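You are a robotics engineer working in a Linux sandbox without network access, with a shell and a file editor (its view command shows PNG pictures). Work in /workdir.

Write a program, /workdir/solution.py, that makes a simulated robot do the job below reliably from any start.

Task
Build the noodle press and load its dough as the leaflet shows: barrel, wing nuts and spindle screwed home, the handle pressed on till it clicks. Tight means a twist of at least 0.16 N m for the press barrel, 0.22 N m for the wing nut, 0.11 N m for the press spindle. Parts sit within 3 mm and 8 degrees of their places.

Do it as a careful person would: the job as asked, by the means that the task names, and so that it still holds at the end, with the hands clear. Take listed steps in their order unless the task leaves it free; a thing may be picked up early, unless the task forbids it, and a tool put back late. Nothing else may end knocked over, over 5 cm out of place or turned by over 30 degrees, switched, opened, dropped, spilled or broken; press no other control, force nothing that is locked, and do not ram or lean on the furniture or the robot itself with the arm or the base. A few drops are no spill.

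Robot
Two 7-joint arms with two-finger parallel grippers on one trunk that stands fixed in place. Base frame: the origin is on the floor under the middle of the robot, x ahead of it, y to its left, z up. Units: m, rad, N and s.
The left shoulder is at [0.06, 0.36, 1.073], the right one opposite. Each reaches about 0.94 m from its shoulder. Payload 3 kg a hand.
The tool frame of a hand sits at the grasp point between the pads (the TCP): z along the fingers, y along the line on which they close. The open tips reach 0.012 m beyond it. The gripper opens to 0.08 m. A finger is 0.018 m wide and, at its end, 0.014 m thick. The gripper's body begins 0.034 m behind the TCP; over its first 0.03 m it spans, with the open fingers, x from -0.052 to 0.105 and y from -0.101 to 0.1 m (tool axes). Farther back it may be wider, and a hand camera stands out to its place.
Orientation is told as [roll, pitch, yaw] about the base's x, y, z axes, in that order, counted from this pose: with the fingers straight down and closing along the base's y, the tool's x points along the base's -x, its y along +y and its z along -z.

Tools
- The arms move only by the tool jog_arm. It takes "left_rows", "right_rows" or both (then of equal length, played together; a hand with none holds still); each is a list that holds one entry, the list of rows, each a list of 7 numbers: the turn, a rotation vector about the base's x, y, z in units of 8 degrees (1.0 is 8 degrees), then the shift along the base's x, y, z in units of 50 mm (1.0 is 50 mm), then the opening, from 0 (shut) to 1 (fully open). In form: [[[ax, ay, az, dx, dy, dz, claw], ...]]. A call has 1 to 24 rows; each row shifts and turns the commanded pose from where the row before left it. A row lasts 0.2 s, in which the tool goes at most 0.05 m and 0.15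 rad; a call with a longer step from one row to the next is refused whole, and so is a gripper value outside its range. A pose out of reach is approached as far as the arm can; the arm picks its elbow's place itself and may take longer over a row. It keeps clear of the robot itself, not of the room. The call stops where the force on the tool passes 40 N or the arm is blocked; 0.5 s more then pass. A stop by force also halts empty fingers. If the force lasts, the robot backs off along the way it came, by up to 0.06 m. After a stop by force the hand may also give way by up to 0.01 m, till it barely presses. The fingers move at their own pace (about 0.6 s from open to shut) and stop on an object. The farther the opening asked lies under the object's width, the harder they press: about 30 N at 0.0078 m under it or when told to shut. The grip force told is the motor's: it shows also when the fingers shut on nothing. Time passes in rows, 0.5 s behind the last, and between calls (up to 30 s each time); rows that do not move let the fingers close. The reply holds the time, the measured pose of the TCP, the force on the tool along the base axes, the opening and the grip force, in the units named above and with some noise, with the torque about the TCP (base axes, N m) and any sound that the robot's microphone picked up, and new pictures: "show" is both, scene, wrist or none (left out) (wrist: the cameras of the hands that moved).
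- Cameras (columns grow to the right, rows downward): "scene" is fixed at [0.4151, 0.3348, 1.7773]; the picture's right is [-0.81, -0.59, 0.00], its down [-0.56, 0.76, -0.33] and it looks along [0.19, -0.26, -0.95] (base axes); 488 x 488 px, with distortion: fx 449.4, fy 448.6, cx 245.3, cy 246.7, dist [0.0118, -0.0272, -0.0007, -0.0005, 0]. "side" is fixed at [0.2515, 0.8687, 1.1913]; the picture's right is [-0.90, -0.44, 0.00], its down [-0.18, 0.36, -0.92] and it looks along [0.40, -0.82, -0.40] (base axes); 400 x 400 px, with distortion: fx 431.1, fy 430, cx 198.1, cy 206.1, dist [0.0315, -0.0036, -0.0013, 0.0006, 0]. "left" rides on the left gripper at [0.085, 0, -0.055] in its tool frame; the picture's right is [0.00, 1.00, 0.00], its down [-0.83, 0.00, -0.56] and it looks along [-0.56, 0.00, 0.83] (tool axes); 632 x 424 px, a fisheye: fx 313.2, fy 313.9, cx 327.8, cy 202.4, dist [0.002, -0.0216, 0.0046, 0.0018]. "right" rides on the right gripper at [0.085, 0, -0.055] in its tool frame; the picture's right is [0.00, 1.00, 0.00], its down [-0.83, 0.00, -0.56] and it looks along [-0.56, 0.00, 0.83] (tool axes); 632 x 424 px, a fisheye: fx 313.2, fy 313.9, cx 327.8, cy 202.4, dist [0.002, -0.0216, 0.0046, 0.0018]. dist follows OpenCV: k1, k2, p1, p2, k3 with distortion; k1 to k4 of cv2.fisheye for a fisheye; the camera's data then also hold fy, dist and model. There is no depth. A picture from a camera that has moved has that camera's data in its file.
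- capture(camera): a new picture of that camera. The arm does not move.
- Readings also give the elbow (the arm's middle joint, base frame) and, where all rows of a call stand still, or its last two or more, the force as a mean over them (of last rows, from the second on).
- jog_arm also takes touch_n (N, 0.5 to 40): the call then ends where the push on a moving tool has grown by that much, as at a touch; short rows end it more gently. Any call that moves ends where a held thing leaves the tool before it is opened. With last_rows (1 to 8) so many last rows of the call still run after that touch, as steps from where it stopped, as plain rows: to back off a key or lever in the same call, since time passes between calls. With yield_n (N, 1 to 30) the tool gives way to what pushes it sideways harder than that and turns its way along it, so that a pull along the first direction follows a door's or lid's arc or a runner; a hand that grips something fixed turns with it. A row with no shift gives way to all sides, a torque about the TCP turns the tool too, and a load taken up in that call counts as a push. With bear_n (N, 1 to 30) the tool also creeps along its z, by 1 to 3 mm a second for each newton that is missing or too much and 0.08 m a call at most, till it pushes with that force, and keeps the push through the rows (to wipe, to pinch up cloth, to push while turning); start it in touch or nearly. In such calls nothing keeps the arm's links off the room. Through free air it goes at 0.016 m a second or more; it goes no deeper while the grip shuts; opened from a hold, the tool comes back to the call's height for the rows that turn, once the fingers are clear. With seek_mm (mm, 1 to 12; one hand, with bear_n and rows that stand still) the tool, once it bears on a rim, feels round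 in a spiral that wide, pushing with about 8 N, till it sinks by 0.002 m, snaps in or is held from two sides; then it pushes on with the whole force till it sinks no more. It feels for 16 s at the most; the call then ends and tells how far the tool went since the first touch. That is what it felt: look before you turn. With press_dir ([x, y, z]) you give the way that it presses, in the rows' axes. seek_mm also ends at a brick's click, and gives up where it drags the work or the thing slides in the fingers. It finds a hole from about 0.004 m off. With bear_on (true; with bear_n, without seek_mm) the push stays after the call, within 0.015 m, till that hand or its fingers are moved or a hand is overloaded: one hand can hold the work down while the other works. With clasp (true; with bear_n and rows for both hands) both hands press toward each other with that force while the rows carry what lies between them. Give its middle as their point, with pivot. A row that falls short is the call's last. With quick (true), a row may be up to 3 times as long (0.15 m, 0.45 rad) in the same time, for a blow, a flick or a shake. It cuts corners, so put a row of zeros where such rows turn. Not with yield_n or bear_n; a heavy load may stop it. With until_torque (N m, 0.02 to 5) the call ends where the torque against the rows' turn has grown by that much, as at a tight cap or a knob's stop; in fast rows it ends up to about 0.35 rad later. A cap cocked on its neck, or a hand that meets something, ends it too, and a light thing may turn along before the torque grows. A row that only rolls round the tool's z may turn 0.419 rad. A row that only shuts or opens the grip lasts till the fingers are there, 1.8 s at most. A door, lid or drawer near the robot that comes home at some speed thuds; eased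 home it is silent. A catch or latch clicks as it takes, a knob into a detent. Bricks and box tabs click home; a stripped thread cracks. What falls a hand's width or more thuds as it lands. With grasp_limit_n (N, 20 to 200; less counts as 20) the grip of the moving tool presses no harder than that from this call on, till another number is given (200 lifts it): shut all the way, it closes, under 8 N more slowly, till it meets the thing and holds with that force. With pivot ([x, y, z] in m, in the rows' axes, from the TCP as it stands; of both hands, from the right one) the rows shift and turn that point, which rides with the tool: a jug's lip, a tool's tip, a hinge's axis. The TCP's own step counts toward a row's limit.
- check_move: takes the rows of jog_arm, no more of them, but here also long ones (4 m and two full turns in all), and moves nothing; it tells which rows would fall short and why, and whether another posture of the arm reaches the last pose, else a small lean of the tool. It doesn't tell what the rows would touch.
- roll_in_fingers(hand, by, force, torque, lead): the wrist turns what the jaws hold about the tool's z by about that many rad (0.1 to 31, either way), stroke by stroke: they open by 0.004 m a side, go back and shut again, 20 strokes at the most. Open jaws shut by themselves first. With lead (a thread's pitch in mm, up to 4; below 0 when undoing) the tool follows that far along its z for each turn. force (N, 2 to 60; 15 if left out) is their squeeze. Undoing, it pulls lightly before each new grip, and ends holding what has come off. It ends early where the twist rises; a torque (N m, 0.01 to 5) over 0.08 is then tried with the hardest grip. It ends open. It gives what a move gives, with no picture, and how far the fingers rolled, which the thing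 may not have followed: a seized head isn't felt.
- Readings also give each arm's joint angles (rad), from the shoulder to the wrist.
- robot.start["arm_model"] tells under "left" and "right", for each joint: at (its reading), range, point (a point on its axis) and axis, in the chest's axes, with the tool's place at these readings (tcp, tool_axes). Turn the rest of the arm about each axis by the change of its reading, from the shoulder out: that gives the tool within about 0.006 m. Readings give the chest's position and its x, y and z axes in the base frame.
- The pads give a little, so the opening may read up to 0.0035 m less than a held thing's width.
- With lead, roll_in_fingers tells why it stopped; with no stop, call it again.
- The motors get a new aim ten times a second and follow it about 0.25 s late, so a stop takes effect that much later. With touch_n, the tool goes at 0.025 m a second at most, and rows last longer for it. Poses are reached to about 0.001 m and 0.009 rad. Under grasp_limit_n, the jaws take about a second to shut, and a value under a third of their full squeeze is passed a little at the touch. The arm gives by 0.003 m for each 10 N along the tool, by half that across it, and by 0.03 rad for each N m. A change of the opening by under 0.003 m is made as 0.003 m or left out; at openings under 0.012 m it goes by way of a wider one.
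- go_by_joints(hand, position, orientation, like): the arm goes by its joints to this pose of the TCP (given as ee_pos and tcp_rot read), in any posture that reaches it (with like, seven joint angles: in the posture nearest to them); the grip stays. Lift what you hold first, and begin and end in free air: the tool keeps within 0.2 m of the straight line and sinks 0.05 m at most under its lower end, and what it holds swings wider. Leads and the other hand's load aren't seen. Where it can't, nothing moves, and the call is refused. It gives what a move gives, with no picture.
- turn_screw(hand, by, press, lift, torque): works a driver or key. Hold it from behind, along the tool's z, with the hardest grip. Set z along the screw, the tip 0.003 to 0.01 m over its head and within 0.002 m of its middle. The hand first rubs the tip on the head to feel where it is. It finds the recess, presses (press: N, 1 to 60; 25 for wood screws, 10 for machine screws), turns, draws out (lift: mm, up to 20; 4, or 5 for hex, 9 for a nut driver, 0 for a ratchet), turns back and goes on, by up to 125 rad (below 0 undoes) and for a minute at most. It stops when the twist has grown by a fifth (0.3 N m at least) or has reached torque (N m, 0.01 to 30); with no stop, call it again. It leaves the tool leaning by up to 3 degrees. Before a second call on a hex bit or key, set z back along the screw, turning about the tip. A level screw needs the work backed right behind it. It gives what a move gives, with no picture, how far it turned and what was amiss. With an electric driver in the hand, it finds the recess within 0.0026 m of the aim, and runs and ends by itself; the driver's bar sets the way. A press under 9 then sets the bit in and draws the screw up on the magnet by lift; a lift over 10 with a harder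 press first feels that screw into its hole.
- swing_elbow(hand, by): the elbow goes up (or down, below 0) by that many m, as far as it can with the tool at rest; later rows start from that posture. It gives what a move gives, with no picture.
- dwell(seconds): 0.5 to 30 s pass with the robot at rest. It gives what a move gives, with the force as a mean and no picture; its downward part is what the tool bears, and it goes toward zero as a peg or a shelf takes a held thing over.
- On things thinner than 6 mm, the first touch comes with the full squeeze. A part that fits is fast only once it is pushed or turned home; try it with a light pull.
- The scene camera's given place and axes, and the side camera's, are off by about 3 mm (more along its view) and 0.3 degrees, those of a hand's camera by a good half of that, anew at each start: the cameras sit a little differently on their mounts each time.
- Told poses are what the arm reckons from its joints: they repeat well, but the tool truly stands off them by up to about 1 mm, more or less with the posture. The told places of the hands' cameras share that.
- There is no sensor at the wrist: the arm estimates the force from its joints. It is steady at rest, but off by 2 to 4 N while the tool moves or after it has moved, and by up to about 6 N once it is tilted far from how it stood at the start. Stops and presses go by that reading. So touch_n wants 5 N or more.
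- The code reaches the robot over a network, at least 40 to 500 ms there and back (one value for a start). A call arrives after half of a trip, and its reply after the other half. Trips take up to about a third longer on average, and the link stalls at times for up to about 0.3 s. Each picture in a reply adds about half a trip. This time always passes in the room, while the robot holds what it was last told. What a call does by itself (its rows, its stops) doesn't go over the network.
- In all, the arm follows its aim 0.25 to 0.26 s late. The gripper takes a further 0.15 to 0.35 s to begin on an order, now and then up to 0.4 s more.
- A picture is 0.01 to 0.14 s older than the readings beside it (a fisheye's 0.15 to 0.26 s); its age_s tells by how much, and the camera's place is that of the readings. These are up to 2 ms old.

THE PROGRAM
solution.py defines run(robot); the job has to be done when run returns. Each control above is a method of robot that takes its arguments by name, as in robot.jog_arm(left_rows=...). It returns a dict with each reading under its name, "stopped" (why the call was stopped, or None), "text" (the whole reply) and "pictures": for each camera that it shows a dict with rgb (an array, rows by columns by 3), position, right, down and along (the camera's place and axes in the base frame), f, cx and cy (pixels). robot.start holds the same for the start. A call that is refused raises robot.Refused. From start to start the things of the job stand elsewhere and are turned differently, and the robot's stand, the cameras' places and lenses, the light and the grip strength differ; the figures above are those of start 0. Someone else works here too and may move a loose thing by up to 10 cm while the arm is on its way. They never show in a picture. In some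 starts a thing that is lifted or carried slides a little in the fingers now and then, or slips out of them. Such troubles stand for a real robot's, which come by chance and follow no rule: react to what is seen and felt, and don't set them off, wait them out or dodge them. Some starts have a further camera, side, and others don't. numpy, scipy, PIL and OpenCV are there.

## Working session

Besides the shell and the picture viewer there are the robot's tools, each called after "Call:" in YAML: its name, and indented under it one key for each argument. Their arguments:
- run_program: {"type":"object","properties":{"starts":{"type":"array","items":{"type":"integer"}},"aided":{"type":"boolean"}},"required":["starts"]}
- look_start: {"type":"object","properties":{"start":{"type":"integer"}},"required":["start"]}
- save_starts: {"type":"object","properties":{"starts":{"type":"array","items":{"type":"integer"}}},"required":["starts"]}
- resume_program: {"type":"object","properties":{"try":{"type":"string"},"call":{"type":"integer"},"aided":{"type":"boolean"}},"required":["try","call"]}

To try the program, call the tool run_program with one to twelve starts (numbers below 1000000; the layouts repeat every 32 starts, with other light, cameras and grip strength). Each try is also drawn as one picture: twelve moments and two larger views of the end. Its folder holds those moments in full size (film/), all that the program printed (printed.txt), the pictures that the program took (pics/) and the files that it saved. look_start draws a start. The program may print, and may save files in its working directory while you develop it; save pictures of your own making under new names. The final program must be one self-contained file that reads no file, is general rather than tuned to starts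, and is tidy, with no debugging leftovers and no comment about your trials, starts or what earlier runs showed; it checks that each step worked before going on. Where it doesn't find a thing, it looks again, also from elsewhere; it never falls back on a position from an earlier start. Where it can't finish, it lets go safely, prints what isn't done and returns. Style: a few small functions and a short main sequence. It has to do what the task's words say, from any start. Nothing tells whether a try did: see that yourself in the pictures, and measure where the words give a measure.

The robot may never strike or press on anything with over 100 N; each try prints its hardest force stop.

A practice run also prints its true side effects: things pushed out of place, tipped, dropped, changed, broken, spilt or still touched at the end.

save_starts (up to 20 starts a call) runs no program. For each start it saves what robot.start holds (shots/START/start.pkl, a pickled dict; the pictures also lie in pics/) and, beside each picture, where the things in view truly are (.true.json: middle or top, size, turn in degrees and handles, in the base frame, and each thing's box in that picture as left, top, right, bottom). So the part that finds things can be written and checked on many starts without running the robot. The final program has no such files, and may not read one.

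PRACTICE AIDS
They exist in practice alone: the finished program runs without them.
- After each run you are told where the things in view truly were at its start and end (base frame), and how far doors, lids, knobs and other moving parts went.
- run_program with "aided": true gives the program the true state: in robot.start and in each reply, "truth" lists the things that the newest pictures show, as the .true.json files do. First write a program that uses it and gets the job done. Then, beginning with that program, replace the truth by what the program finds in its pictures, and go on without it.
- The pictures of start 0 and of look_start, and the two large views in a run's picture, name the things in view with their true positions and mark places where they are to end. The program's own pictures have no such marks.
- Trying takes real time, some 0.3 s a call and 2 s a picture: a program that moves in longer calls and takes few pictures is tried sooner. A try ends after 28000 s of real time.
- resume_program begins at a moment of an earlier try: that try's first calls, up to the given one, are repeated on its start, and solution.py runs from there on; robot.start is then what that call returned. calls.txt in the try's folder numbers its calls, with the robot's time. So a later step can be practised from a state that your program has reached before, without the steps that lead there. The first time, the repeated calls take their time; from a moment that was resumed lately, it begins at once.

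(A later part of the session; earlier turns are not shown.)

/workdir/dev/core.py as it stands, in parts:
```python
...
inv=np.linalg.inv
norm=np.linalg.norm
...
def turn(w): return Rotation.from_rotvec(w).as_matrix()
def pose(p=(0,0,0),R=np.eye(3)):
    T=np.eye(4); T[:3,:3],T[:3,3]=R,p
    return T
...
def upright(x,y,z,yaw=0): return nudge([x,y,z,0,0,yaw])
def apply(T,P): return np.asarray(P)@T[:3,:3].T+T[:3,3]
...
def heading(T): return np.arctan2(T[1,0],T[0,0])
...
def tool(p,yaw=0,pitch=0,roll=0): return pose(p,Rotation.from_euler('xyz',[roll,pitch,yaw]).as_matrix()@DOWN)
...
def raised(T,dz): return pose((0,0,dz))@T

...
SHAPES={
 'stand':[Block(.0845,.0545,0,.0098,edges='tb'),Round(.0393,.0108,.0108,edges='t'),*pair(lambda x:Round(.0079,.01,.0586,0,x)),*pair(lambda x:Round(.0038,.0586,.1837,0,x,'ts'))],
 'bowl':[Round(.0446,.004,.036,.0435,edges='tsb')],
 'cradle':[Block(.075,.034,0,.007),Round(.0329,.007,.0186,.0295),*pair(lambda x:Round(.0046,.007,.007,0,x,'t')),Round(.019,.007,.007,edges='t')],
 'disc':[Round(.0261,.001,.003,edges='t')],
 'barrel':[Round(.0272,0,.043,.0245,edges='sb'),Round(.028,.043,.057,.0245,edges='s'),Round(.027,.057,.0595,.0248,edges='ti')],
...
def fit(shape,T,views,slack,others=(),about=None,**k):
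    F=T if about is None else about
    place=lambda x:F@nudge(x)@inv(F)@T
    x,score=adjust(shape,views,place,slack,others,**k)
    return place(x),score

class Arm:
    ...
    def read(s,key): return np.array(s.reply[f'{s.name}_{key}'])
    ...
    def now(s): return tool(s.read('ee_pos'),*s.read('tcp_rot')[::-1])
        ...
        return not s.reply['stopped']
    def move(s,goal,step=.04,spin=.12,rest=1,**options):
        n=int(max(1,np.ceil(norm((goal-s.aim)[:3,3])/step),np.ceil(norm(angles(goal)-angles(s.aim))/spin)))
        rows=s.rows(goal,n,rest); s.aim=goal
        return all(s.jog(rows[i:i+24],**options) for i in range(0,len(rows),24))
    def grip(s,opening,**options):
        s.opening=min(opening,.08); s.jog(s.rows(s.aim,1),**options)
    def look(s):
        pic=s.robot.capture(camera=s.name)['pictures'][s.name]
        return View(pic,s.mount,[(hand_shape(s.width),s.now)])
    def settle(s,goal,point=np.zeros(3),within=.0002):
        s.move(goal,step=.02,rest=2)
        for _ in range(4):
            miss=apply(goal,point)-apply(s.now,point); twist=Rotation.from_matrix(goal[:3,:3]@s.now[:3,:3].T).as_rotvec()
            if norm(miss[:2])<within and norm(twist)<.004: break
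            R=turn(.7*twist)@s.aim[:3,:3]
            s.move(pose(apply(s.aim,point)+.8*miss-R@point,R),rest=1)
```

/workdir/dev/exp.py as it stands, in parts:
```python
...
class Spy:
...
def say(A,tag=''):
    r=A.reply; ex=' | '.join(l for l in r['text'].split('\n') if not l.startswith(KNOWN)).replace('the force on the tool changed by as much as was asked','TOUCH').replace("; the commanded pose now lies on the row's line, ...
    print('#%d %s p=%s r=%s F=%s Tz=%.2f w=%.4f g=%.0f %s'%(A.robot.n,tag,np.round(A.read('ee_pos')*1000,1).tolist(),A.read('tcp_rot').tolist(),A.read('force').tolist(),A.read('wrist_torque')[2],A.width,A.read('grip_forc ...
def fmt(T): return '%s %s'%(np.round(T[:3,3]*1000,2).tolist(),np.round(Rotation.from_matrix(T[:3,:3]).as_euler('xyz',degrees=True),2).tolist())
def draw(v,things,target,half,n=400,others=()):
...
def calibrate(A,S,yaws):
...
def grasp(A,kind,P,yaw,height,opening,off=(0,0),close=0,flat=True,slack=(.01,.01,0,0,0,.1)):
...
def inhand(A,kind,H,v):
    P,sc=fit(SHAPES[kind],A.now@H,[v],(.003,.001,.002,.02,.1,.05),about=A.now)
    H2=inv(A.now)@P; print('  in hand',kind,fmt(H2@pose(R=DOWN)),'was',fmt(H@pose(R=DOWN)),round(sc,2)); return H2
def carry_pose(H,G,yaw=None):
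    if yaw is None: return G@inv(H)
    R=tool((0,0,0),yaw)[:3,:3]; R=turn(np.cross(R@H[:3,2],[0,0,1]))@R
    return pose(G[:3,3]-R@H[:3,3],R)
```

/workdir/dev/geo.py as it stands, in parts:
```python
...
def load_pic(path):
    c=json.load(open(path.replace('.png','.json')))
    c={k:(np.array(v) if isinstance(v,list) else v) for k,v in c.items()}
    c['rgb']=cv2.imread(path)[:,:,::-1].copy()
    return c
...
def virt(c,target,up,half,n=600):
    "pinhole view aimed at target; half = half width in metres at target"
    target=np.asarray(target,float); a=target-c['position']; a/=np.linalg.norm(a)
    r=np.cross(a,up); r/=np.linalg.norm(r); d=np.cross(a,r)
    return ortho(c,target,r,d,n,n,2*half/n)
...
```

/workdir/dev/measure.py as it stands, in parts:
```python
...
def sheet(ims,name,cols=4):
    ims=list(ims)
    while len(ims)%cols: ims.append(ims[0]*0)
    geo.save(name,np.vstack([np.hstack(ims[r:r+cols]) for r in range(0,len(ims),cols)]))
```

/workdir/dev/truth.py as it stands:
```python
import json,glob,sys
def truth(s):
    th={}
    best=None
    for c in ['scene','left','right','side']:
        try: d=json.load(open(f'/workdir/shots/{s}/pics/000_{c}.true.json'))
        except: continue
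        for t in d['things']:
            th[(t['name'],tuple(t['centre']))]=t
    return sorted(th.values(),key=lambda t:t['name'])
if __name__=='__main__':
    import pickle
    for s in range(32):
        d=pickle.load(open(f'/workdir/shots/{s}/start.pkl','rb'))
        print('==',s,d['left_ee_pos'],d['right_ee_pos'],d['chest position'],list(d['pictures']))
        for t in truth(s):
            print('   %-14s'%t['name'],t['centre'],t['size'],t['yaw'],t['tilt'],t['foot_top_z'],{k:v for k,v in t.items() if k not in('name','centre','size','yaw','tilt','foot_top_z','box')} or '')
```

View /workdir/view/t.png

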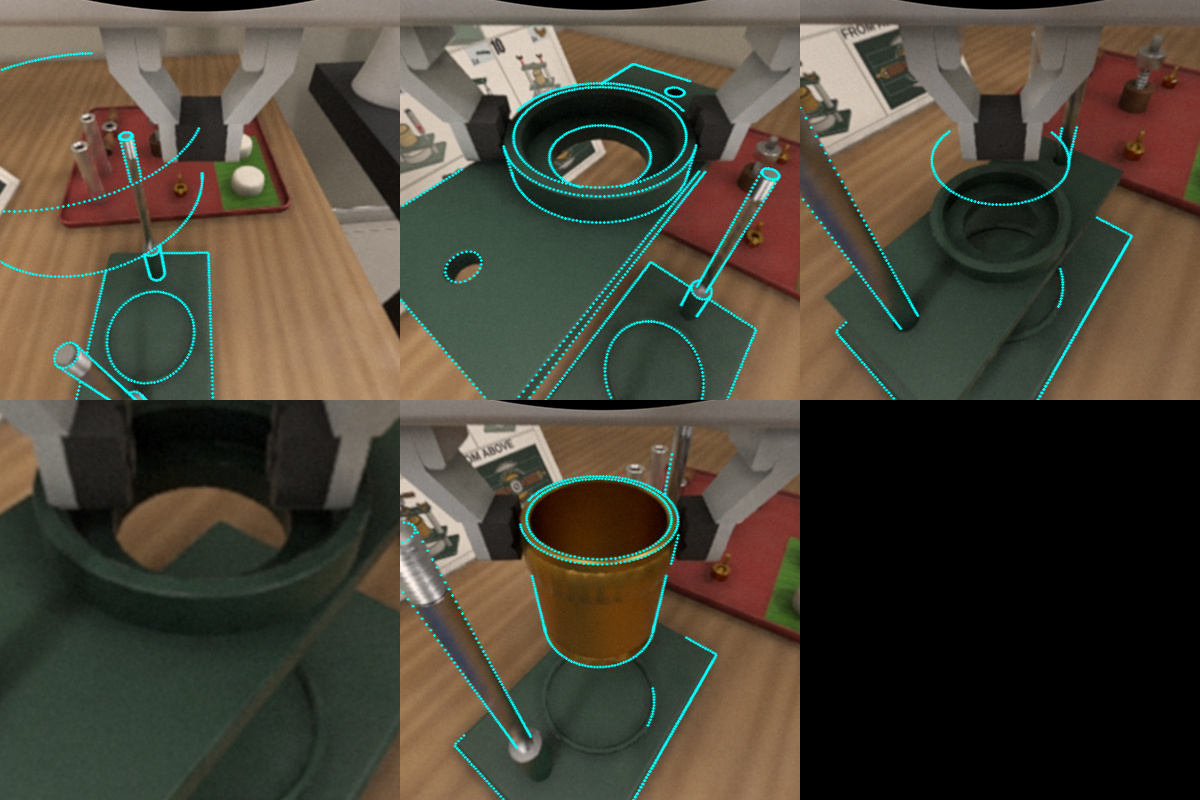

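```bash
cd /workdir; python3 -c "
import pickle,numpy as np
L=pickle.load(open('runs/007_start5/log.pkl','rb'))
for i in range(60,72):
    f,k,r=L[i]
    print(i+1,f,{a:b for a,b in k.items() if 'rows' not in a},r.get('left_ee_pos'),r.get('left_force'),r.get('left_gripper_width'),r.get('stopped'))
import sys; sys.path.insert(0,'dev')
import geo,measure
c=geo.load_pic('runs/007_start5/pics/079_left.png')
ims=[geo.virt(c,[.403,.246,.755],c['down'],.07,600)]
c=geo.load_pic('runs/007_start5/pics/000_side.png')
ims.append(geo.virt(c,[.403,.246,.755],c['down'],.07,600))
measure.sheet(ims,'t.png',2)
"; cat dev/measure.py | head -60; python3 -c "
import sys; sys.path.insert(0,'/workdir/dev')
from truth import truth
for t in truth(5): print(t)
"
```

```text
61 jog_arm {} [0.4024, 0.2461, 0.9896] [-0.2, 0.7, -0.5] 0.066 None
62 jog_arm {} [0.4023, 0.2463, 0.8045] [-0.3, 0.3, 1.5] 0.066 None
63 capture {'camera': 'left'} None None None None
64 jog_arm {} [0.4021, 0.247, 0.7796] [0.2, 1.5, 0.4] 0.066 None
65 jog_arm {} [0.4028, 0.2472, 0.7796] [-0.5, 1.8, 1.2] 0.066 None
66 jog_arm {} [0.4029, 0.2464, 0.7803] [-0.8, 2.1, 0.8] 0.066 None
67 jog_arm {} [0.4028, 0.2464, 0.7802] [-0.8, 2.1, 0.7] 0.066 None
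68 jog_arm {} [0.4025, 0.2474, 0.7804] [-1.4, 0.7, -1.0] 0.066 None
69 jog_arm {'touch_n': 6} [0.4026, 0.2474, 0.7701] [-1.3, 0.6, 1.1] 0.066 stopped in row 5 (left hand): the force on the tool changed by as much as was asked; the commanded pose now lies on the row's line, as far along as the tool got
70 jog_arm {} [0.4026, 0.2476, 0.7699] [-0.6, 0.2, 2.3] 0.0 None
71 jog_arm {} [0.4023, 0.2476, 0.9889] [-0.2, 0.8, 1.1] 0.0 None
72 jog_arm {} [0.526, 0.0641, 0.9558] [-1.4, 1.2, -0.1] 0.0 None
import sys; sys.path.insert(0,'/workdir/dev')
from vis import *
import geo
def solve(items,views,x0,prior,sigmas=(4,3,2,2,1.5,1,1,1,1,1)):
    """items: list of (fn(x)->(shape,T), view indices); x: dict; mount in keys m0..m5"""
    keys=list(prior); x=dict(x0)
    def setm(x):
        for v in views: v.mount(np.array([x['m%d'%i] for i in range(6)]))
    for sg in sigmas:
        setm(x); obs=[]
        for fn,idx in items:
            sh,T=fn(x)
            for i in idx:
                v=views[i]; E=edges(v,sh,T); ok=visible(v,sh,T,apply(T,E[:,:3]))
                q,n,w,off=search(v,E,T,sg); obs.append((fn,v,q,n,w*ok,len(E)))
        def res(x):
            setm(x); out=[]
            for fn,v,q,n,w,N in obs:
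                sh,T=fn(x); E=edges(v,sh,T)
                out.append(((v.project(apply(T,E[:,:3]))-q)*n).sum(1) if len(E)==N else np.full(N,np.nan))
            return np.concatenate(out)
        W=np.concatenate([o[4] for o in obs]); r=res(x); J=[]
        for k in keys:
            d=(res({**x,k:x[k]+1e-8})-r)/1e-8; J.append(np.nan_to_num(d))
        J=np.array(J).T; dx=np.zeros(len(keys)); P=np.array([1/prior[k]**2 for k in keys]); e=np.array([x[k]-x0[k] for k in keys])
        for _ in range(5):
            w=W/(1+((r+J@dx)/(0.4*sg))**2)
            dx=-np.linalg.solve(J.T@(J*w[:,None])+np.diag(P),J.T@(w*r)+P*e)
        for k,d in zip(keys,dx): x[k]+=d
    setm(x); print('rms',np.sqrt((w*r*r).sum()/w.sum()))
    return x
def overlay(v,things,target,half,n=400):
    c=dict(v.pic); c['position']=v.eye; c['right'],c['down'],c['along']=v.T[:3,:3].T
    im=geo.virt(c,target,c['down'],half,n).copy()
    a=unit(np.array(target)-v.eye); r=unit(np.cross(a,c['down'])); d=np.cross(a,r); D=np.linalg.norm(np.array(target)-v.eye)
    for sh,T in things:
        E=edges(v,sh,T); P=apply(T,E[:,:3]); P=P[visible(v,sh,T,P)]-v.eye
        uv=np.c_[P@r,P@d]/(P@a)[:,None]*D/(2*half/n)+n/2
        for p in uv: cv2.circle(im,(int(round(p[0]*4)),int(round(p[1]*4))),3,(0,255,255),-1,cv2.LINE_AA,2)
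    return im
def sheet(ims,name,cols=4):
    ims=list(ims)
    while len(ims)%cols: ims.append(ims[0]*0)
    geo.save(name,np.vstack([np.hstack(ims[r:r+cols]) for r in range(0,len(ims),cols)]))
{'name': 'barrel cradle', 'centre': [0.402, 0.374, 0.762], 'size': [0.15, 0.068, 0.019], 'yaw': -90.0, 'tilt': 0, 'foot_top_z': [0.753, 0.772], 'box': [134, 279, 225, 347]}
{'name': 'dough lump', 'centre': [0.4, -0.117, 0.756], 'size': [0.043, 0.043, 0.024], 'yaw': -90.0, 'tilt': 0, 'foot_top_z': [0.744, 0.768], 'box': [290, 196, 309, 211]}
{'name': 'dough lump', 'centre': [0.4, -0.192, 0.756], 'size': [0.043, 0.043, 0.024], 'yaw': -90.0, 'tilt': 0, 'foot_top_z': [0.744, 0.768], 'box': [301, 186, 320, 200]}
{'name': 'noodle bowl', 'centre': [0.505, 0.41, 0.762], 'size': [0.09, 0.09, 0.036], 'yaw': -90.0, 'tilt': 0, 'foot_top_z': [0.744, 0.78], 'box': [83, 274, 144, 323]}
{'name': 'noodle disc', 'centre': [0.403, 0.246, 0.755], 'size': [0.053, 0.053, 0.004], 'yaw': -90.0, 'tilt': 0, 'foot_top_z': [0.753, 0.757], 'box': [207, 265, 237, 282]}
{'name': 'press barrel', 'centre': [0.5, 0.275, 0.774], 'size': [0.057, 0.057, 0.06], 'yaw': -90.0, 'tilt': 0, 'foot_top_z': [0.744, 0.804], 'box': [150, 234, 182, 279]}
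{'name': 'press bridge', 'centre': [0.488, 0.496, 0.749], 'size': [0.15, 0.03, 0.018], 'yaw': -176.0, 'tilt': 0, 'foot_top_z': [0.74, 0.758], 'box': [36, 319, 135, 368]}
{'name': 'press handle', 'centre': [0.595, -0.255, 0.753], 'size': [0.112, 0.024, 0.018], 'yaw': -90.0, 'tilt': 0, 'foot_top_z': [0.744, 0.762], 'box': [237, 165, 260, 181]}
{'name': 'press piston', 'centre': [0.4, -0.285, 0.758], 'size': [0.046, 0.046, 0.029], 'yaw': -90.0, 'tilt': 0, 'foot_top_z': [0.744, 0.773], 'box': [313, 174, 332, 189]}
{'name': 'press spindle', 'centre': [0.515, -0.205, 0.782], 'size': [0.028, 0.028, 0.076], 'yaw': -90.0, 'tilt': 0, 'foot_top_z': [0.744, 0.82], 'box': [264, 158, 276, 179]}
{'name': 'press stand', 'centre': [0.526, 0.063, 0.832], 'size': [0.17, 0.11, 0.184], 'yaw': -95.0, 'tilt': 0, 'foot_top_z': [0.74, 0.924], 'box': [168, 136, 255, 246]}
{'name': 'red tray', 'centre': [0.495, -0.2, 0.755], 'size': [0.26, 0.29, 0.03], 'yaw': -90.0, 'tilt': 0, 'foot_top_z': [0.74, 0.77], 'box': [201, 164, 346, 220]}
{'name': 'spacer tube', 'centre': [0.595, -0.11, 0.789], 'size': [0.018, 0.018, 0.09], 'yaw': -90.0, 'tilt': 0, 'foot_top_z': [0.744, 0.834], 'box': [220, 157, 227, 194]}
{'name': 'spacer tube', 'centre': [0.595, -0.165, 0.789], 'size': [0.018, 0.018, 0.09], 'yaw': -90.0, 'tilt': 0, 'foot_top_z': [0.744, 0.834], 'box': [231, 151, 238, 187]}
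{'name': 'wing nut', 'centre': [0.49, -0.115, 0.754], 'size': [0.036, 0.017, 0.021], 'yaw': -90.0, 'tilt': 0, 'foot_top_z': [0.744, 0.765], 'box': [259, 191, 267, 202]}
{'name': 'wing nut', 'centre': [0.49, -0.28, 0.754], 'size': [0.036, 0.017, 0.021], 'yaw': -90.0, 'tilt': 0, 'foot_top_z': [0.744, 0.765], 'box': [286, 171, 292, 181]}
```

View /workdir/view/t.png

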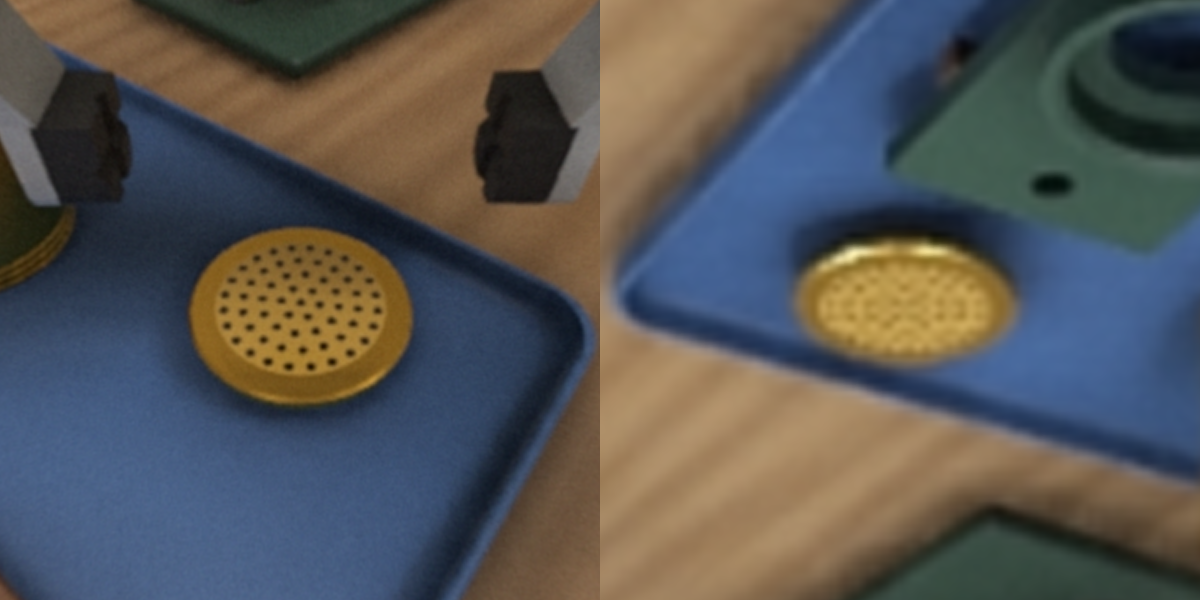

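```bash
cd /workdir
cat > solution.py <<'EOF'
import sys; sys.path.insert(0,'/workdir/dev')
from exp import *
def tr(A,name):
    r=A.robot.capture(camera=A.name); t=[t for t in r['truth'] if t['name']==name]; print('   truth',[(x['centre'],x['yaw'],x['tilt'],x['foot_top_z']) for x in t]); return t
def run(robot):
    robot=Spy(robot); L=Arm(robot,'left'); R=Arm(robot,'right'); ims=[]
    S=upright(.526,.063,.74,-95*deg)
    R.move(tool((.42,-.33,1.03)))
    S=calibrate(L,S,[(60,.06,1.02),(0,.07,.99),(-60,.06,1.02),(-130,.06,.99)])
    S=upright(*S[:2,3],.74,heading(S)); sy=heading(S); built=[]
    def look_both(A,kind,H,S):
        v=A.look(); H=inhand(A,kind,H,v)
        S2,sc=fit(SHAPES['stand'],S,[v],(.003,.003,0,0,0,.02),[(SHAPES[kind],A.now@H)]+built); print('  stand',fmt(S2),round(sc,2))
        ims.append(draw(v,[(SHAPES[kind],A.now@H),(SHAPES['stand'],S2)],A.now[:3,3]-[0,0,.04],.09,others=built))
        return H,S2
    L.move(tool((.5,.41,1.0),-90*deg)); L.move(tool((.46,.41,.85),-90*deg)); b=tr(L,'noodle bowl')[0]['centre']
    H=grasp(L,'bowl',upright(*b[:2],.744),-90*deg,.028,.024,off=(0,-.044))
    G=S@pose((0,0,.0125))
    L.move(carry_pose(H,raised(G,.19),sy),rest=2); H,S=look_both(L,'bowl',H,S); G=S@pose((0,0,.0125))
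    L.move(carry_pose(H,raised(G,.02),sy),step=.02); L.settle(carry_pose(H,raised(G,.006),sy),H[:3,3]); L.move(raised(L.aim,-.012),step=.002,touch_n=6); say(L,'bowl down'); print(fmt(inv(S)@L.now@H))
    L.grip(.016); L.move(raised(L.aim,.2),step=.03); built.append((SHAPES['bowl'],G)); tr(L,'noodle bowl')
    H=grasp(L,'cradle',upright(.402,.374,.753,-90*deg),-52*deg,.0205,.08,slack=(.01,.01,0,0,0,.1))
    L.move(carry_pose(H,S@pose((0,.055,.2))),rest=2); H,S=look_both(L,'cradle',H,S)
    L.settle(carry_pose(H,S@pose((0,0,.188))),H[:3,3]); say(L,'settled'); print(fmt(inv(S)@L.now@H))
    L.move(raised(L.aim,-.012),step=.002,touch_n=6); say(L,'thread'); print(fmt(inv(S)@L.now@H))
    if L.reply['stopped']:
        L.move(L.aim,rest=3,bear_n=8,seek_mm=3); say(L,'seek'); L.aim=L.now;  print(fmt(inv(S)@L.now@H))
    L.move(raised(L.aim,-.125),step=.006,touch_n=8); say(L,'down'); print(fmt(inv(S)@L.now@H))
    L.grip(.08); L.move(raised(L.aim,.17),step=.03); built.append((SHAPES['cradle'],S@pose((0,0,.059)))); tr(L,'barrel cradle')
    H=grasp(L,'disc',upright(.403,.246,.753),10*deg,.011,.066)
    y=sy+38*deg
    L.move(carry_pose(H,S@pose((0,0,.2)),y)); L.move(carry_pose(H,S@pose((0,0,.11)),y),rest=2); H,S=look_both(L,'disc',H,S)
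    L.settle(carry_pose(H,S@pose((0,0,.083)),y),H[:3,3]); L.move(raised(L.aim,-.012),step=.002,touch_n=6); say(L,'disc down'); print(fmt(inv(S)@L.now@H))
    L.move(raised(L.aim,.001)); L.grip(.062); say(L,'open'); L.move(raised(L.aim,.03),rest=2); ims.append(draw(L.look(),[],apply(S,[0,0,.07]),.05));  tr(L,'noodle disc'); L.move(raised(L.aim,.14))
    H=grasp(L,'barrel',upright(.5,.275,.744),-52*deg,.057,.072,off=(.003,0))
    L.move(carry_pose(H,S@pose((0,0,.2)),y)); L.move(carry_pose(H,S@pose((0,0,.10)),y),rest=2); H,S=look_both(L,'barrel',H,S)
    L.settle(carry_pose(H,S@pose((0,0,.083)),y),H[:3,3]); L.move(raised(L.aim,-.015),step=.002,touch_n=6); say(L,'barrel down'); print(fmt(inv(S)@L.now@H))
    tr(L,'press barrel')
    pickle.dump((S,H,L.mount),open('/workdir/dev/state.pkl','wb'))
    measure.sheet(ims,'t.png',3)
EOF
```

```text
(no output)
```

Call:
run_program:
  starts: [5]
  aided: true

```text
start 5: the program ran to its end; ended at 154 s after 109 calls; force stops 0; side effects: press barrel is still touched; picture: runs/008_start5/film.png
truly, at the start (base frame, m): press stand middle [0.526, 0.063, 0.832], turned -95.0 degrees; noodle bowl middle [0.505, 0.41, 0.762], turned -90.0 degrees; barrel cradle middle [0.402, 0.374, 0.762], turned -90.0 degrees; noodle disc middle [0.403, 0.246, 0.755], turned -90.0 degrees; press piston middle [0.4, -0.285, 0.758], turned -90.0 degrees; press bridge middle [0.488, 0.496, 0.749], turned -176.0 degrees; dough lump middle [0.4, -0.117, 0.756], turned -90.0 degrees; spacer tube middle [0.595, -0.11, 0.789], turned -90.0 degrees; dough lump middle [0.4, -0.192, 0.756], turned -90.0 degrees; spacer tube middle [0.595, -0.165, 0.789], turned -90.0 degrees; press barrel middle [0.5, 0.275, 0.774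], turned -90.0 degrees; wing nut middle [0.49, -0.115, 0.754], turned -90.0 degrees; wing nut middle [0.49, -0.28, 0.754], turned -90.0 degrees; press spindle middle [0.515, -0.205, 0.782], turned -90.0 degrees; press handle middle [0.595, -0.255, 0.753], turned -90.0 degrees; red tray middle [0.495, -0.2, 0.755], turned -90.0 degrees
truly, at the end (base frame, m): press stand middle [0.526, 0.063, 0.832], turned -95.0 degrees; noodle bowl middle [0.526, 0.063, 0.77], turned -94.0 degrees; barrel cradle middle [0.526, 0.063, 0.81], turned -96.0 degrees; noodle disc middle [0.526, 0.064, 0.81], turned -157.0 degrees; press piston middle [0.4, -0.285, 0.758], turned -90.0 degrees; press bridge middle [0.488, 0.496, 0.749], turned -176.0 degrees; dough lump middle [0.4, -0.117, 0.756], turned -90.0 degrees; spacer tube middle [0.595, -0.11, 0.789], turned -90.0 degrees; dough lump middle [0.4, -0.192, 0.756], turned -90.0 degrees; spacer tube middle [0.595, -0.165, 0.789], turned -90.0 degrees; press barrel middle [0.526, 0.063, 0.847], turned -97.0 degrees; wing nut middle [0.49, -0.115, 0.754], turned -90.0 degrees; wing nut middle [0.49, -0.28, 0.754], turned -90.0 degrees; press spindle middle [0.515, -0.205, 0.782], turned -90.0 degrees; press handle middle [0.595, -0.255, 0.753], turned -90.0 degrees; red tray middle [0.495, -0.2, 0.755], turned -90.0 degrees
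n row 6 (left hand): TOUCH
[0.02, 0.68, 11.92] [-0.09, -0.34, 90.25]
   truth [([0.526, 0.063, 0.77], -94.0, 0, [0.752, 0.788])]
cradle at [402.47, 374.52, 753.0] [0.0, 0.0, -89.85] 0.54
#47 gripped p=[402.3, 374.4, 773.2] r=[0.005, -0.002, -0.909] F=[0.2, 2.1, 0.2] Tz=0.02 w=0.0650 g=30 
#48 lifted p=[401.9, 374.6, 989.2] r=[0.005, 0.0, -0.909] F=[-1.7, 1.8, -0.3] Tz=0.11 w=0.0650 g=30 
  in hand cradle [0.63, 0.17, 19.57] [0.93, -0.09, 36.97] was [0.03, 0.11, 20.2] [0.3, -0.08, 37.77] 0.56
  stand [525.87, 63.28, 740.0] [0.0, 0.0, -95.46] 0.66
#55 settled p=[525.8, 62.8, 947.3] r=[0.014, -0.012, -1.017] F=[-1.2, 0.9, -1.1] Tz=-0.04 w=0.0650 g=30 
[-0.09, 0.09, 187.72] [0.12, -0.16, 0.22]
#56 thread p=[525.9, 62.7, 935.3] r=[0.014, -0.012, -1.017] F=[-1.7, 2.1, 0.0] Tz=0.00 w=0.0650 g=30 
[-0.0, 0.2, 175.72] [0.12, -0.16, 0.22]
#57 down p=[526.1, 63.0, 820.3] r=[0.014, -0.012, -1.017] F=[-0.8, 0.9, -2.0] Tz=0.11 w=0.0650 g=30 stopped in row 21 (left hand): TOUCH
[-0.32, 0.37, 60.72] [0.12, -0.16, 0.22]
   truth [([0.526, 0.062, 0.809], -95.0, 0, [0.8, 0.819])]
disc at [402.86, 247.02, 753.0] [0.0, 0.0, 0.02] 0.66
#71 gripped p=[403.0, 247.1, 765.1] r=[-0.003, -0.003, 0.171] F=[-2.8, -0.3, -0.5] Tz=-0.02 w=0.0510 g=30 
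#72 lifted p=[402.2, 247.2, 990.3] r=[-0.003, -0.003, 0.171] F=[0.4, 0.0, 1.0] Tz=-0.05 w=0.0510 g=30 
  in hand disc [1.36, 0.25, 10.72] [-0.05, 0.07, 9.78] was [0.19, -0.02, 12.1] [-0.14, 0.2, 9.78] 0.87
  stand [525.42, 63.26, 740.0] [0.0, 0.0, -95.36] 0.76
#81 disc down p=[525.9, 61.7, 830.8] r=[0.0, 0.0, -0.998] F=[-0.5, -0.7, 2.5] Tz=0.07 w=0.0510 g=29 stopped in row 5 (left hand): TOUCH
[0.28, -0.03, 80.08] [0.05, 0.07, 28.39]
#83 open p=[526.2, 61.7, 831.7] r=[0.0, 0.0, -1.0] F=[-0.6, -0.6, 1.9] Tz=0.11 w=0.0620 g=0 
   truth [([0.526, 0.062, 0.81], -157.0, 0, [0.808, 0.812])]
barrel at [500.02, 274.83, 744.0] [0.0, 0.0, 0.0] 0.57
#98 gripped p=[498.4, 276.3, 800.4] r=[0.007, 0.002, -0.9] F=[-0.7, 0.2, 1.3] Tz=0.09 w=0.0563 g=30 
#99 lifted p=[498.0, 276.1, 1029.6] r=[0.007, 0.004, -0.9] F=[-1.5, 1.3, -0.7] Tz=-0.04 w=0.0563 g=30 
  in hand barrel [-2.14, -0.17, 55.98] [0.57, 0.33, -51.59] was [-2.27, -0.04, 56.4] [0.34, 0.24, -51.57] 0.52
  stand [525.27, 63.32, 740.0] [0.0, 0.0, -95.39] 0.78
#108 barrel down p=[524.0, 64.6, 873.9] r=[0.01, 0.003, -1.002] F=[0.4, 0.0, -3.2] Tz=0.09 w=0.0560 g=29 stopped in row 6 (left hand): TOUCH
[0.16, 0.14, 77.91] [-0.08, -0.02, 89.57]
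   truth [([0.526, 0.063, 0.847], -97.0, 1, [0.817, 0.878])]
```

```bash
cd /workdir
cat runs/008_start5/printed.txt | head -12; tail -3 runs/008_start5/calls.txt; ls dev/state.pkl -la
```

```text
calib [-0.2, -0.4, -0.07, -0.69, -0.31, -7.67, 0.27, 0.93, -3.12, -1.14, 1.86, 1.22] 0.62 [525.62, 63.24, 739.93] [-0.04, -0.02, -95.44]
   truth [([0.505, 0.41, 0.762], -90.0, 0, [0.744, 0.78])]
bowl at [504.37, 410.49, 744.0] [0.0, 0.0, 0.04] 0.54
#23 gripped p=[460.6, 410.4, 773.4] r=[0.004, 0.002, -1.574] F=[-1.1, 1.8, 1.9] Tz=-0.08 w=0.0035 g=30 
#24 lifted p=[460.5, 410.1, 990.0] r=[0.0, 0.0, -1.574] F=[-1.0, 0.2, -1.2] Tz=-0.11 w=0.0032 g=30 
  in hand bowl [0.33, 43.06, 29.96] [-0.37, 0.69, -90.18] was [0.18, 43.65, 29.58] [0.11, 0.23, -90.22] 0.55
  stand [525.24, 63.56, 740.0] [0.0, 0.0, -95.36] 0.64
#33 bowl down p=[482.5, 67.4, 781.1] r=[0.018, -0.008, -1.663] F=[-0.7, 0.6, 2.4] Tz=-0.05 w=0.0032 g=30 stopped in row 6 (left hand): TOUCH
[0.02, 0.68, 11.92] [-0.09, -0.34, 90.25]
   truth [([0.526, 0.063, 0.77], -94.0, 0, [0.752, 0.788])]
cradle at [402.47, 374.52, 753.0] [0.0, 0.0, -89.85] 0.54
#47 gripped p=[402.3, 374.4, 773.2] r=[0.005, -0.002, -0.909] F=[0.2, 2.1, 0.2] Tz=0.02 w=0.0650 g=30 
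107 151.8 s jog_arm
108 153.6 s jog_arm
109 153.7 s capture
-rw-r--r-- 1 agent agent 518 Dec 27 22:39 dev/state.pkl
```

View /workdir/view/t.png

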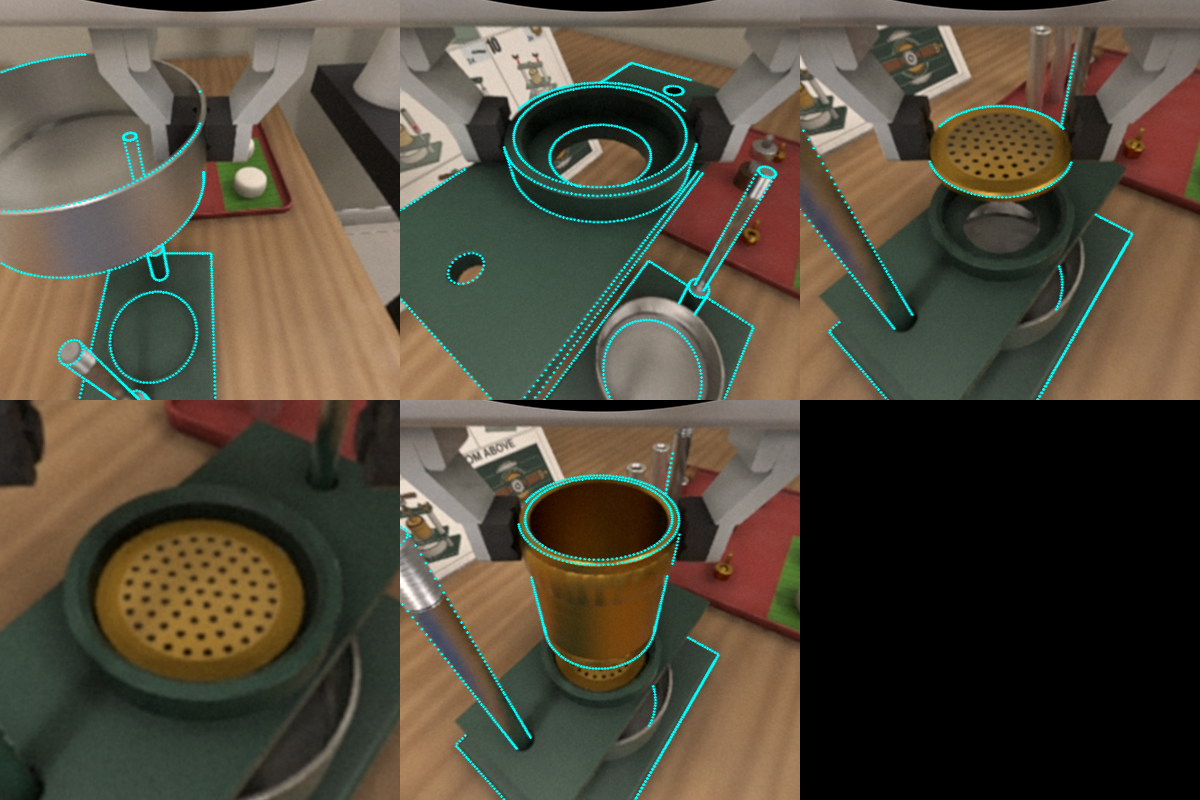

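```bash
cd /workdir; cp dev/state.pkl dev/state008.pkl
cat >> dev/exp.py <<'EOF'
def tr(A,name):
    r=A.robot.capture(camera=A.name); t=[t for t in r['truth'] if t['name']==name]; print('   truth',[(x['centre'],x['yaw'],x['tilt'],x['foot_top_z']) for x in t]); return t
EOF
cat > solution.py <<'EOF'
import sys; sys.path.insert(0,'/workdir/dev')
from exp import *
def run(robot):
    robot=Spy(robot); L=Arm(robot,'left'); R=Arm(robot,'right'); ims=[]
    S,H,L.mount=pickle.load(open('/workdir/dev/state008.pkl','rb')); sy=heading(S)
    L.opening=0
    def spun(T,a):
        C=pose(S[:3,3]); return C@upright(0,0,0,a)@inv(C)@T
    for k in range(14):
        L.move(spun(L.aim,-76*deg),spin=.12,bear_n=5,until_torque=.3); say(L,'turn'); stop=L.reply['stopped']; L.aim=pose((*L.aim[:2,3],L.now[2,3]),L.aim[:3,:3])
        t=tr(L,'press barrel')
        if stop: break
        L.grip(.066); L.move(spun(L.aim,76*deg),spin=.4); L.grip(0); say(L,'regrip')
    ims.append(draw(L.look(),[],apply(S,[0,0,.1]),.08))
    measure.sheet(ims,'t.png',1)
EOF
```

```text
(no output)
```

Call:
resume_program:
  try: "runs/008_start5"
  call: 108
  aided: true

```text
start 5: the program ran to its end; ended at 237 s after 48 calls; force stops 0; side effects: press barrel is still touched; picture: runs/009_start5/film.png
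truly, at the start (base frame, m): press stand middle [0.526, 0.063, 0.832], turned -95.0 degrees; noodle bowl middle [0.505, 0.41, 0.762], turned -90.0 degrees; barrel cradle middle [0.402, 0.374, 0.762], turned -90.0 degrees; noodle disc middle [0.403, 0.246, 0.755], turned -90.0 degrees; press piston middle [0.4, -0.285, 0.758], turned -90.0 degrees; press bridge middle [0.488, 0.496, 0.749], turned -176.0 degrees; dough lump middle [0.4, -0.117, 0.756], turned -90.0 degrees; spacer tube middle [0.595, -0.11, 0.789], turned -90.0 degrees; dough lump middle [0.4, -0.192, 0.756], turned -90.0 degrees; spacer tube middle [0.595, -0.165, 0.789], turned -90.0 degrees; press barrel middle [0.5, 0.275, 0.774], turned -90.0 degrees; wing nut middle [0.49, -0.115, 0.754], turned -90.0 degrees; wing nut middle [0.49, -0.28, 0.754], turned -90.0 degrees; press spindle middle [0.515, -0.205, 0.782], turned -90.0 degrees; press handle middle [0.595, -0.255, 0.753], turned -90.0 degrees; red tray middle [0.495, -0.2, 0.755], turned -90.0 degrees
truly, at the end (base frame, m): press stand middle [0.526, 0.063, 0.832], turned -95.0 degrees; noodle bowl middle [0.526, 0.063, 0.77], turned -94.0 degrees; barrel cradle middle [0.526, 0.063, 0.81], turned -95.0 degrees; noodle disc middle [0.527, 0.064, 0.81], turned -156.0 degrees; press piston middle [0.4, -0.285, 0.758], turned -90.0 degrees; press bridge middle [0.488, 0.496, 0.749], turned -176.0 degrees; dough lump middle [0.4, -0.117, 0.756], turned -90.0 degrees; spacer tube middle [0.595, -0.11, 0.789], turned -90.0 degrees; dough lump middle [0.4, -0.192, 0.756], turned -90.0 degrees; spacer tube middle [0.595, -0.165, 0.789], turned -90.0 degrees; press barrel middle [0.527, 0.063, 0.842], turned -132.0 degrees; wing nut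 middle [0.49, -0.115, 0.754], turned -90.0 degrees; wing nut middle [0.49, -0.28, 0.754], turned -90.0 degrees; press spindle middle [0.515, -0.205, 0.782], turned -90.0 degrees; press handle middle [0.595, -0.255, 0.753], turned -90.0 degrees; red tray middle [0.495, -0.2, 0.755], turned -90.0 degrees
.064, 0.847], -173.0, 1, [0.816, 0.877])]
#5 regrip p=[524.3, 64.5, 872.5] r=[0.012, 0.011, -1.002] F=[-0.7, -0.2, 1.0] Tz=0.03 w=0.0565 g=30 
#6 turn p=[526.5, 64.3, 872.1] r=[0.01, 0.003, -2.328] F=[-1.6, 1.2, 4.1] Tz=0.01 w=0.0565 g=30 
   truth [([0.526, 0.063, 0.846], 111.0, 0, [0.816, 0.876])]
#10 regrip p=[525.0, 64.4, 870.7] r=[0.014, 0.004, -1.005] F=[-0.7, 0.4, -1.0] Tz=0.02 w=0.0555 g=30 
#11 turn p=[526.7, 64.4, 870.3] r=[0.014, 0.004, -2.326] F=[-1.3, 3.4, 3.5] Tz=-0.01 w=0.0555 g=30 
   truth [([0.526, 0.063, 0.846], 35.0, 0, [0.816, 0.876])]
#15 regrip p=[525.0, 63.8, 869.2] r=[0.01, 0.009, -1.002] F=[-0.7, -0.3, 2.0] Tz=0.02 w=0.0568 g=30 
#16 turn p=[526.7, 63.5, 868.6] r=[0.009, 0.009, -2.332] F=[-3.2, 1.0, 3.5] Tz=-0.02 w=0.0568 g=30 
   truth [([0.527, 0.063, 0.845], -41.0, 0, [0.815, 0.875])]
#20 regrip p=[525.7, 64.0, 868.1] r=[0.01, 0.007, -1.0] F=[1.2, -0.5, 0.0] Tz=-0.04 w=0.0550 g=30 
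#21 turn p=[527.6, 63.5, 867.8] r=[0.007, 0.003, -2.33] F=[-5.0, 2.7, 5.5] Tz=-0.05 w=0.0550 g=30 
   truth [([0.527, 0.063, 0.845], -118.0, 0, [0.814, 0.875])]
#25 regrip p=[526.1, 63.5, 866.3] r=[0.012, 0.003, -1.002] F=[-3.2, 0.5, 2.8] Tz=-0.05 w=0.0568 g=30 
#26 turn p=[527.6, 63.1, 865.8] r=[0.009, 0.005, -2.328] F=[-2.7, -0.2, 4.8] Tz=0.02 w=0.0568 g=30 
   truth [([0.527, 0.063, 0.844], 166.0, 0, [0.814, 0.874])]
#30 regrip p=[526.2, 62.8, 864.5] r=[0.014, 0.003, -1.002] F=[1.3, 1.6, 0.9] Tz=-0.04 w=0.0553 g=30 
#31 turn p=[526.7, 62.8, 864.0] r=[0.007, 0.005, -2.323] F=[-7.7, 1.7, 6.4] Tz=-0.02 w=0.0550 g=29 
   truth [([0.527, 0.063, 0.844], 91.0, 0, [0.813, 0.874])]
#35 regrip p=[526.5, 62.2, 862.4] r=[0.009, 0.007, -1.002] F=[0.7, 2.2, -0.4] Tz=0.08 w=0.0570 g=30 
#36 turn p=[526.8, 62.1, 861.9] r=[0.002, 0.003, -2.325] F=[-8.1, -0.8, 5.3] Tz=0.03 w=0.0570 g=30 
   truth [([0.527, 0.063, 0.843], 15.0, 0, [0.813, 0.873])]
#40 regrip p=[527.2, 61.7, 860.9] r=[0.012, 0.009, -0.998] F=[-1.0, 2.4, 1.0] Tz=0.08 w=0.0555 g=30 
#41 turn p=[526.6, 61.6, 860.7] r=[0.002, 0.0, -2.323] F=[-7.5, -0.3, 6.7] Tz=-0.01 w=0.0555 g=30 
   truth [([0.528, 0.063, 0.843], -60.0, 1, [0.812, 0.873])]
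#45 regrip p=[527.5, 61.4, 860.1] r=[0.016, 0.0, -1.0] F=[-1.0, 1.4, 2.4] Tz=-0.11 w=0.0570 g=30 
#46 turn p=[526.1, 61.3, 859.9] r=[0.0, -0.002, -2.242] F=[-2.7, 0.2, 0.7] Tz=-0.33 w=0.0570 g=30 stopped in row 12 (left hand): the torque grew by the amount asked; the commanded pose is now the measured one
   truth [([0.527, 0.063, 0.842], -132.0, 1, [0.811, 0.873])]
```

```bash
cd /workdir
tail -3 runs/009_start5/calls.txt
python3 - <<'EOF'
import re
s=open('dev/core.py').read()
s=s.replace("""    def move(s,goal,step=.04,spin=.12,rest=1,**options):
""","""    def move(s,goal,step=.04,spin=.12,rest=1,**options):
        s.aim=s.now
""")
s=s[:s.index("    def settle")]+"""    def settle(s,goal,point=np.zeros(3),within=.0002):
        s.move(goal,step=.02,rest=2)
        for _ in range(4):
            miss=apply(goal,point)-apply(s.now,point); twist=Rotation.from_matrix(goal[:3,:3]@s.now[:3,:3].T).as_rotvec()
            if norm(miss[:2])<within and norm(twist)<.004: break
            R=turn(.7*twist)@s.now[:3,:3]
            s.move(pose(apply(s.now,point)+.8*miss-R@point,R),rest=1)
        s.aim=s.now
"""
open('dev/core.py','w').write(s)
EOF
cat > solution.py <<'EOF'
import sys; sys.path.insert(0,'/workdir/dev')
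from exp import *
def run(robot):
    robot=Spy(robot); L=Arm(robot,'left'); R=Arm(robot,'right'); ims=[]
    S,H,L.mount=pickle.load(open('/workdir/dev/state008.pkl','rb')); sy=heading(S)
    L.grip(.07); L.move(raised(L.now,.16),step=.03); tr(L,'press barrel'); L.move(tool((.42,.42,1.03)))
    R.reply=L.reply
    S=calibrate(R,S,[(-60,.06,1.04),(0,.07,1.02),(60,.06,1.04),(110,.06,1.02)])
    built=[(SHAPES[k],S@pose((0,0,z))) for k,z in (('bowl',.012),('cradle',.06),('barrel',.072))]
    def look_both(A,kind,H,S):
        v=A.look(); H=inhand(A,kind,H,v)
        S2,sc=fit(SHAPES['stand'],S,[v],(.003,.003,0,0,0,.02),[(SHAPES[kind],A.now@H)]+built); print('  stand',fmt(S2),round(sc,2))
        ims.append(draw(v,[(SHAPES[kind],A.now@H),(SHAPES['stand'],S2)],A.now[:3,3]-[0,0,.04],.09,others=built))
        return H,S2
    y=sy+180*deg-38*deg
    for kind,name,xy,h,op,cl in (('dough','dough lump',(.4,-.117),.027,.058,.040),('dough','dough lump',(.4,-.192),.027,.058,.038),('piston','press piston',(.4,-.285),.027,.03,0)):
        H=grasp(R,kind,upright(*xy,.744),0,h,op,close=cl)
        R.move(carry_pose(H,S@pose((0,0,.22)),y)); R.move(carry_pose(H,S@pose((0,0,.15)),y),rest=2); H,S=look_both(R,kind,H,S)
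        R.settle(carry_pose(H,S@pose((0,0,.136)),y),H[:3,3]); R.move(raised(R.aim,-.024),step=.002,touch_n=5); say(R,kind+' down'); print(fmt(inv(S)@R.now@H))
        R.move(raised(R.now,.001)); R.grip(op); say(R,'open'); R.move(raised(R.now,.05),rest=2); ims.append(draw(R.look(),[],apply(S,[0,0,.12]),.06)); tr(R,name); R.move(raised(R.now,.08))
    pickle.dump((S,L.mount,R.mount),open('/workdir/dev/state010.pkl','wb'))
    measure.sheet(ims,'t.png',3)
EOF
```

```text
154 236.8 s jog_arm
155 237.0 s capture
156 237.2 s capture
```

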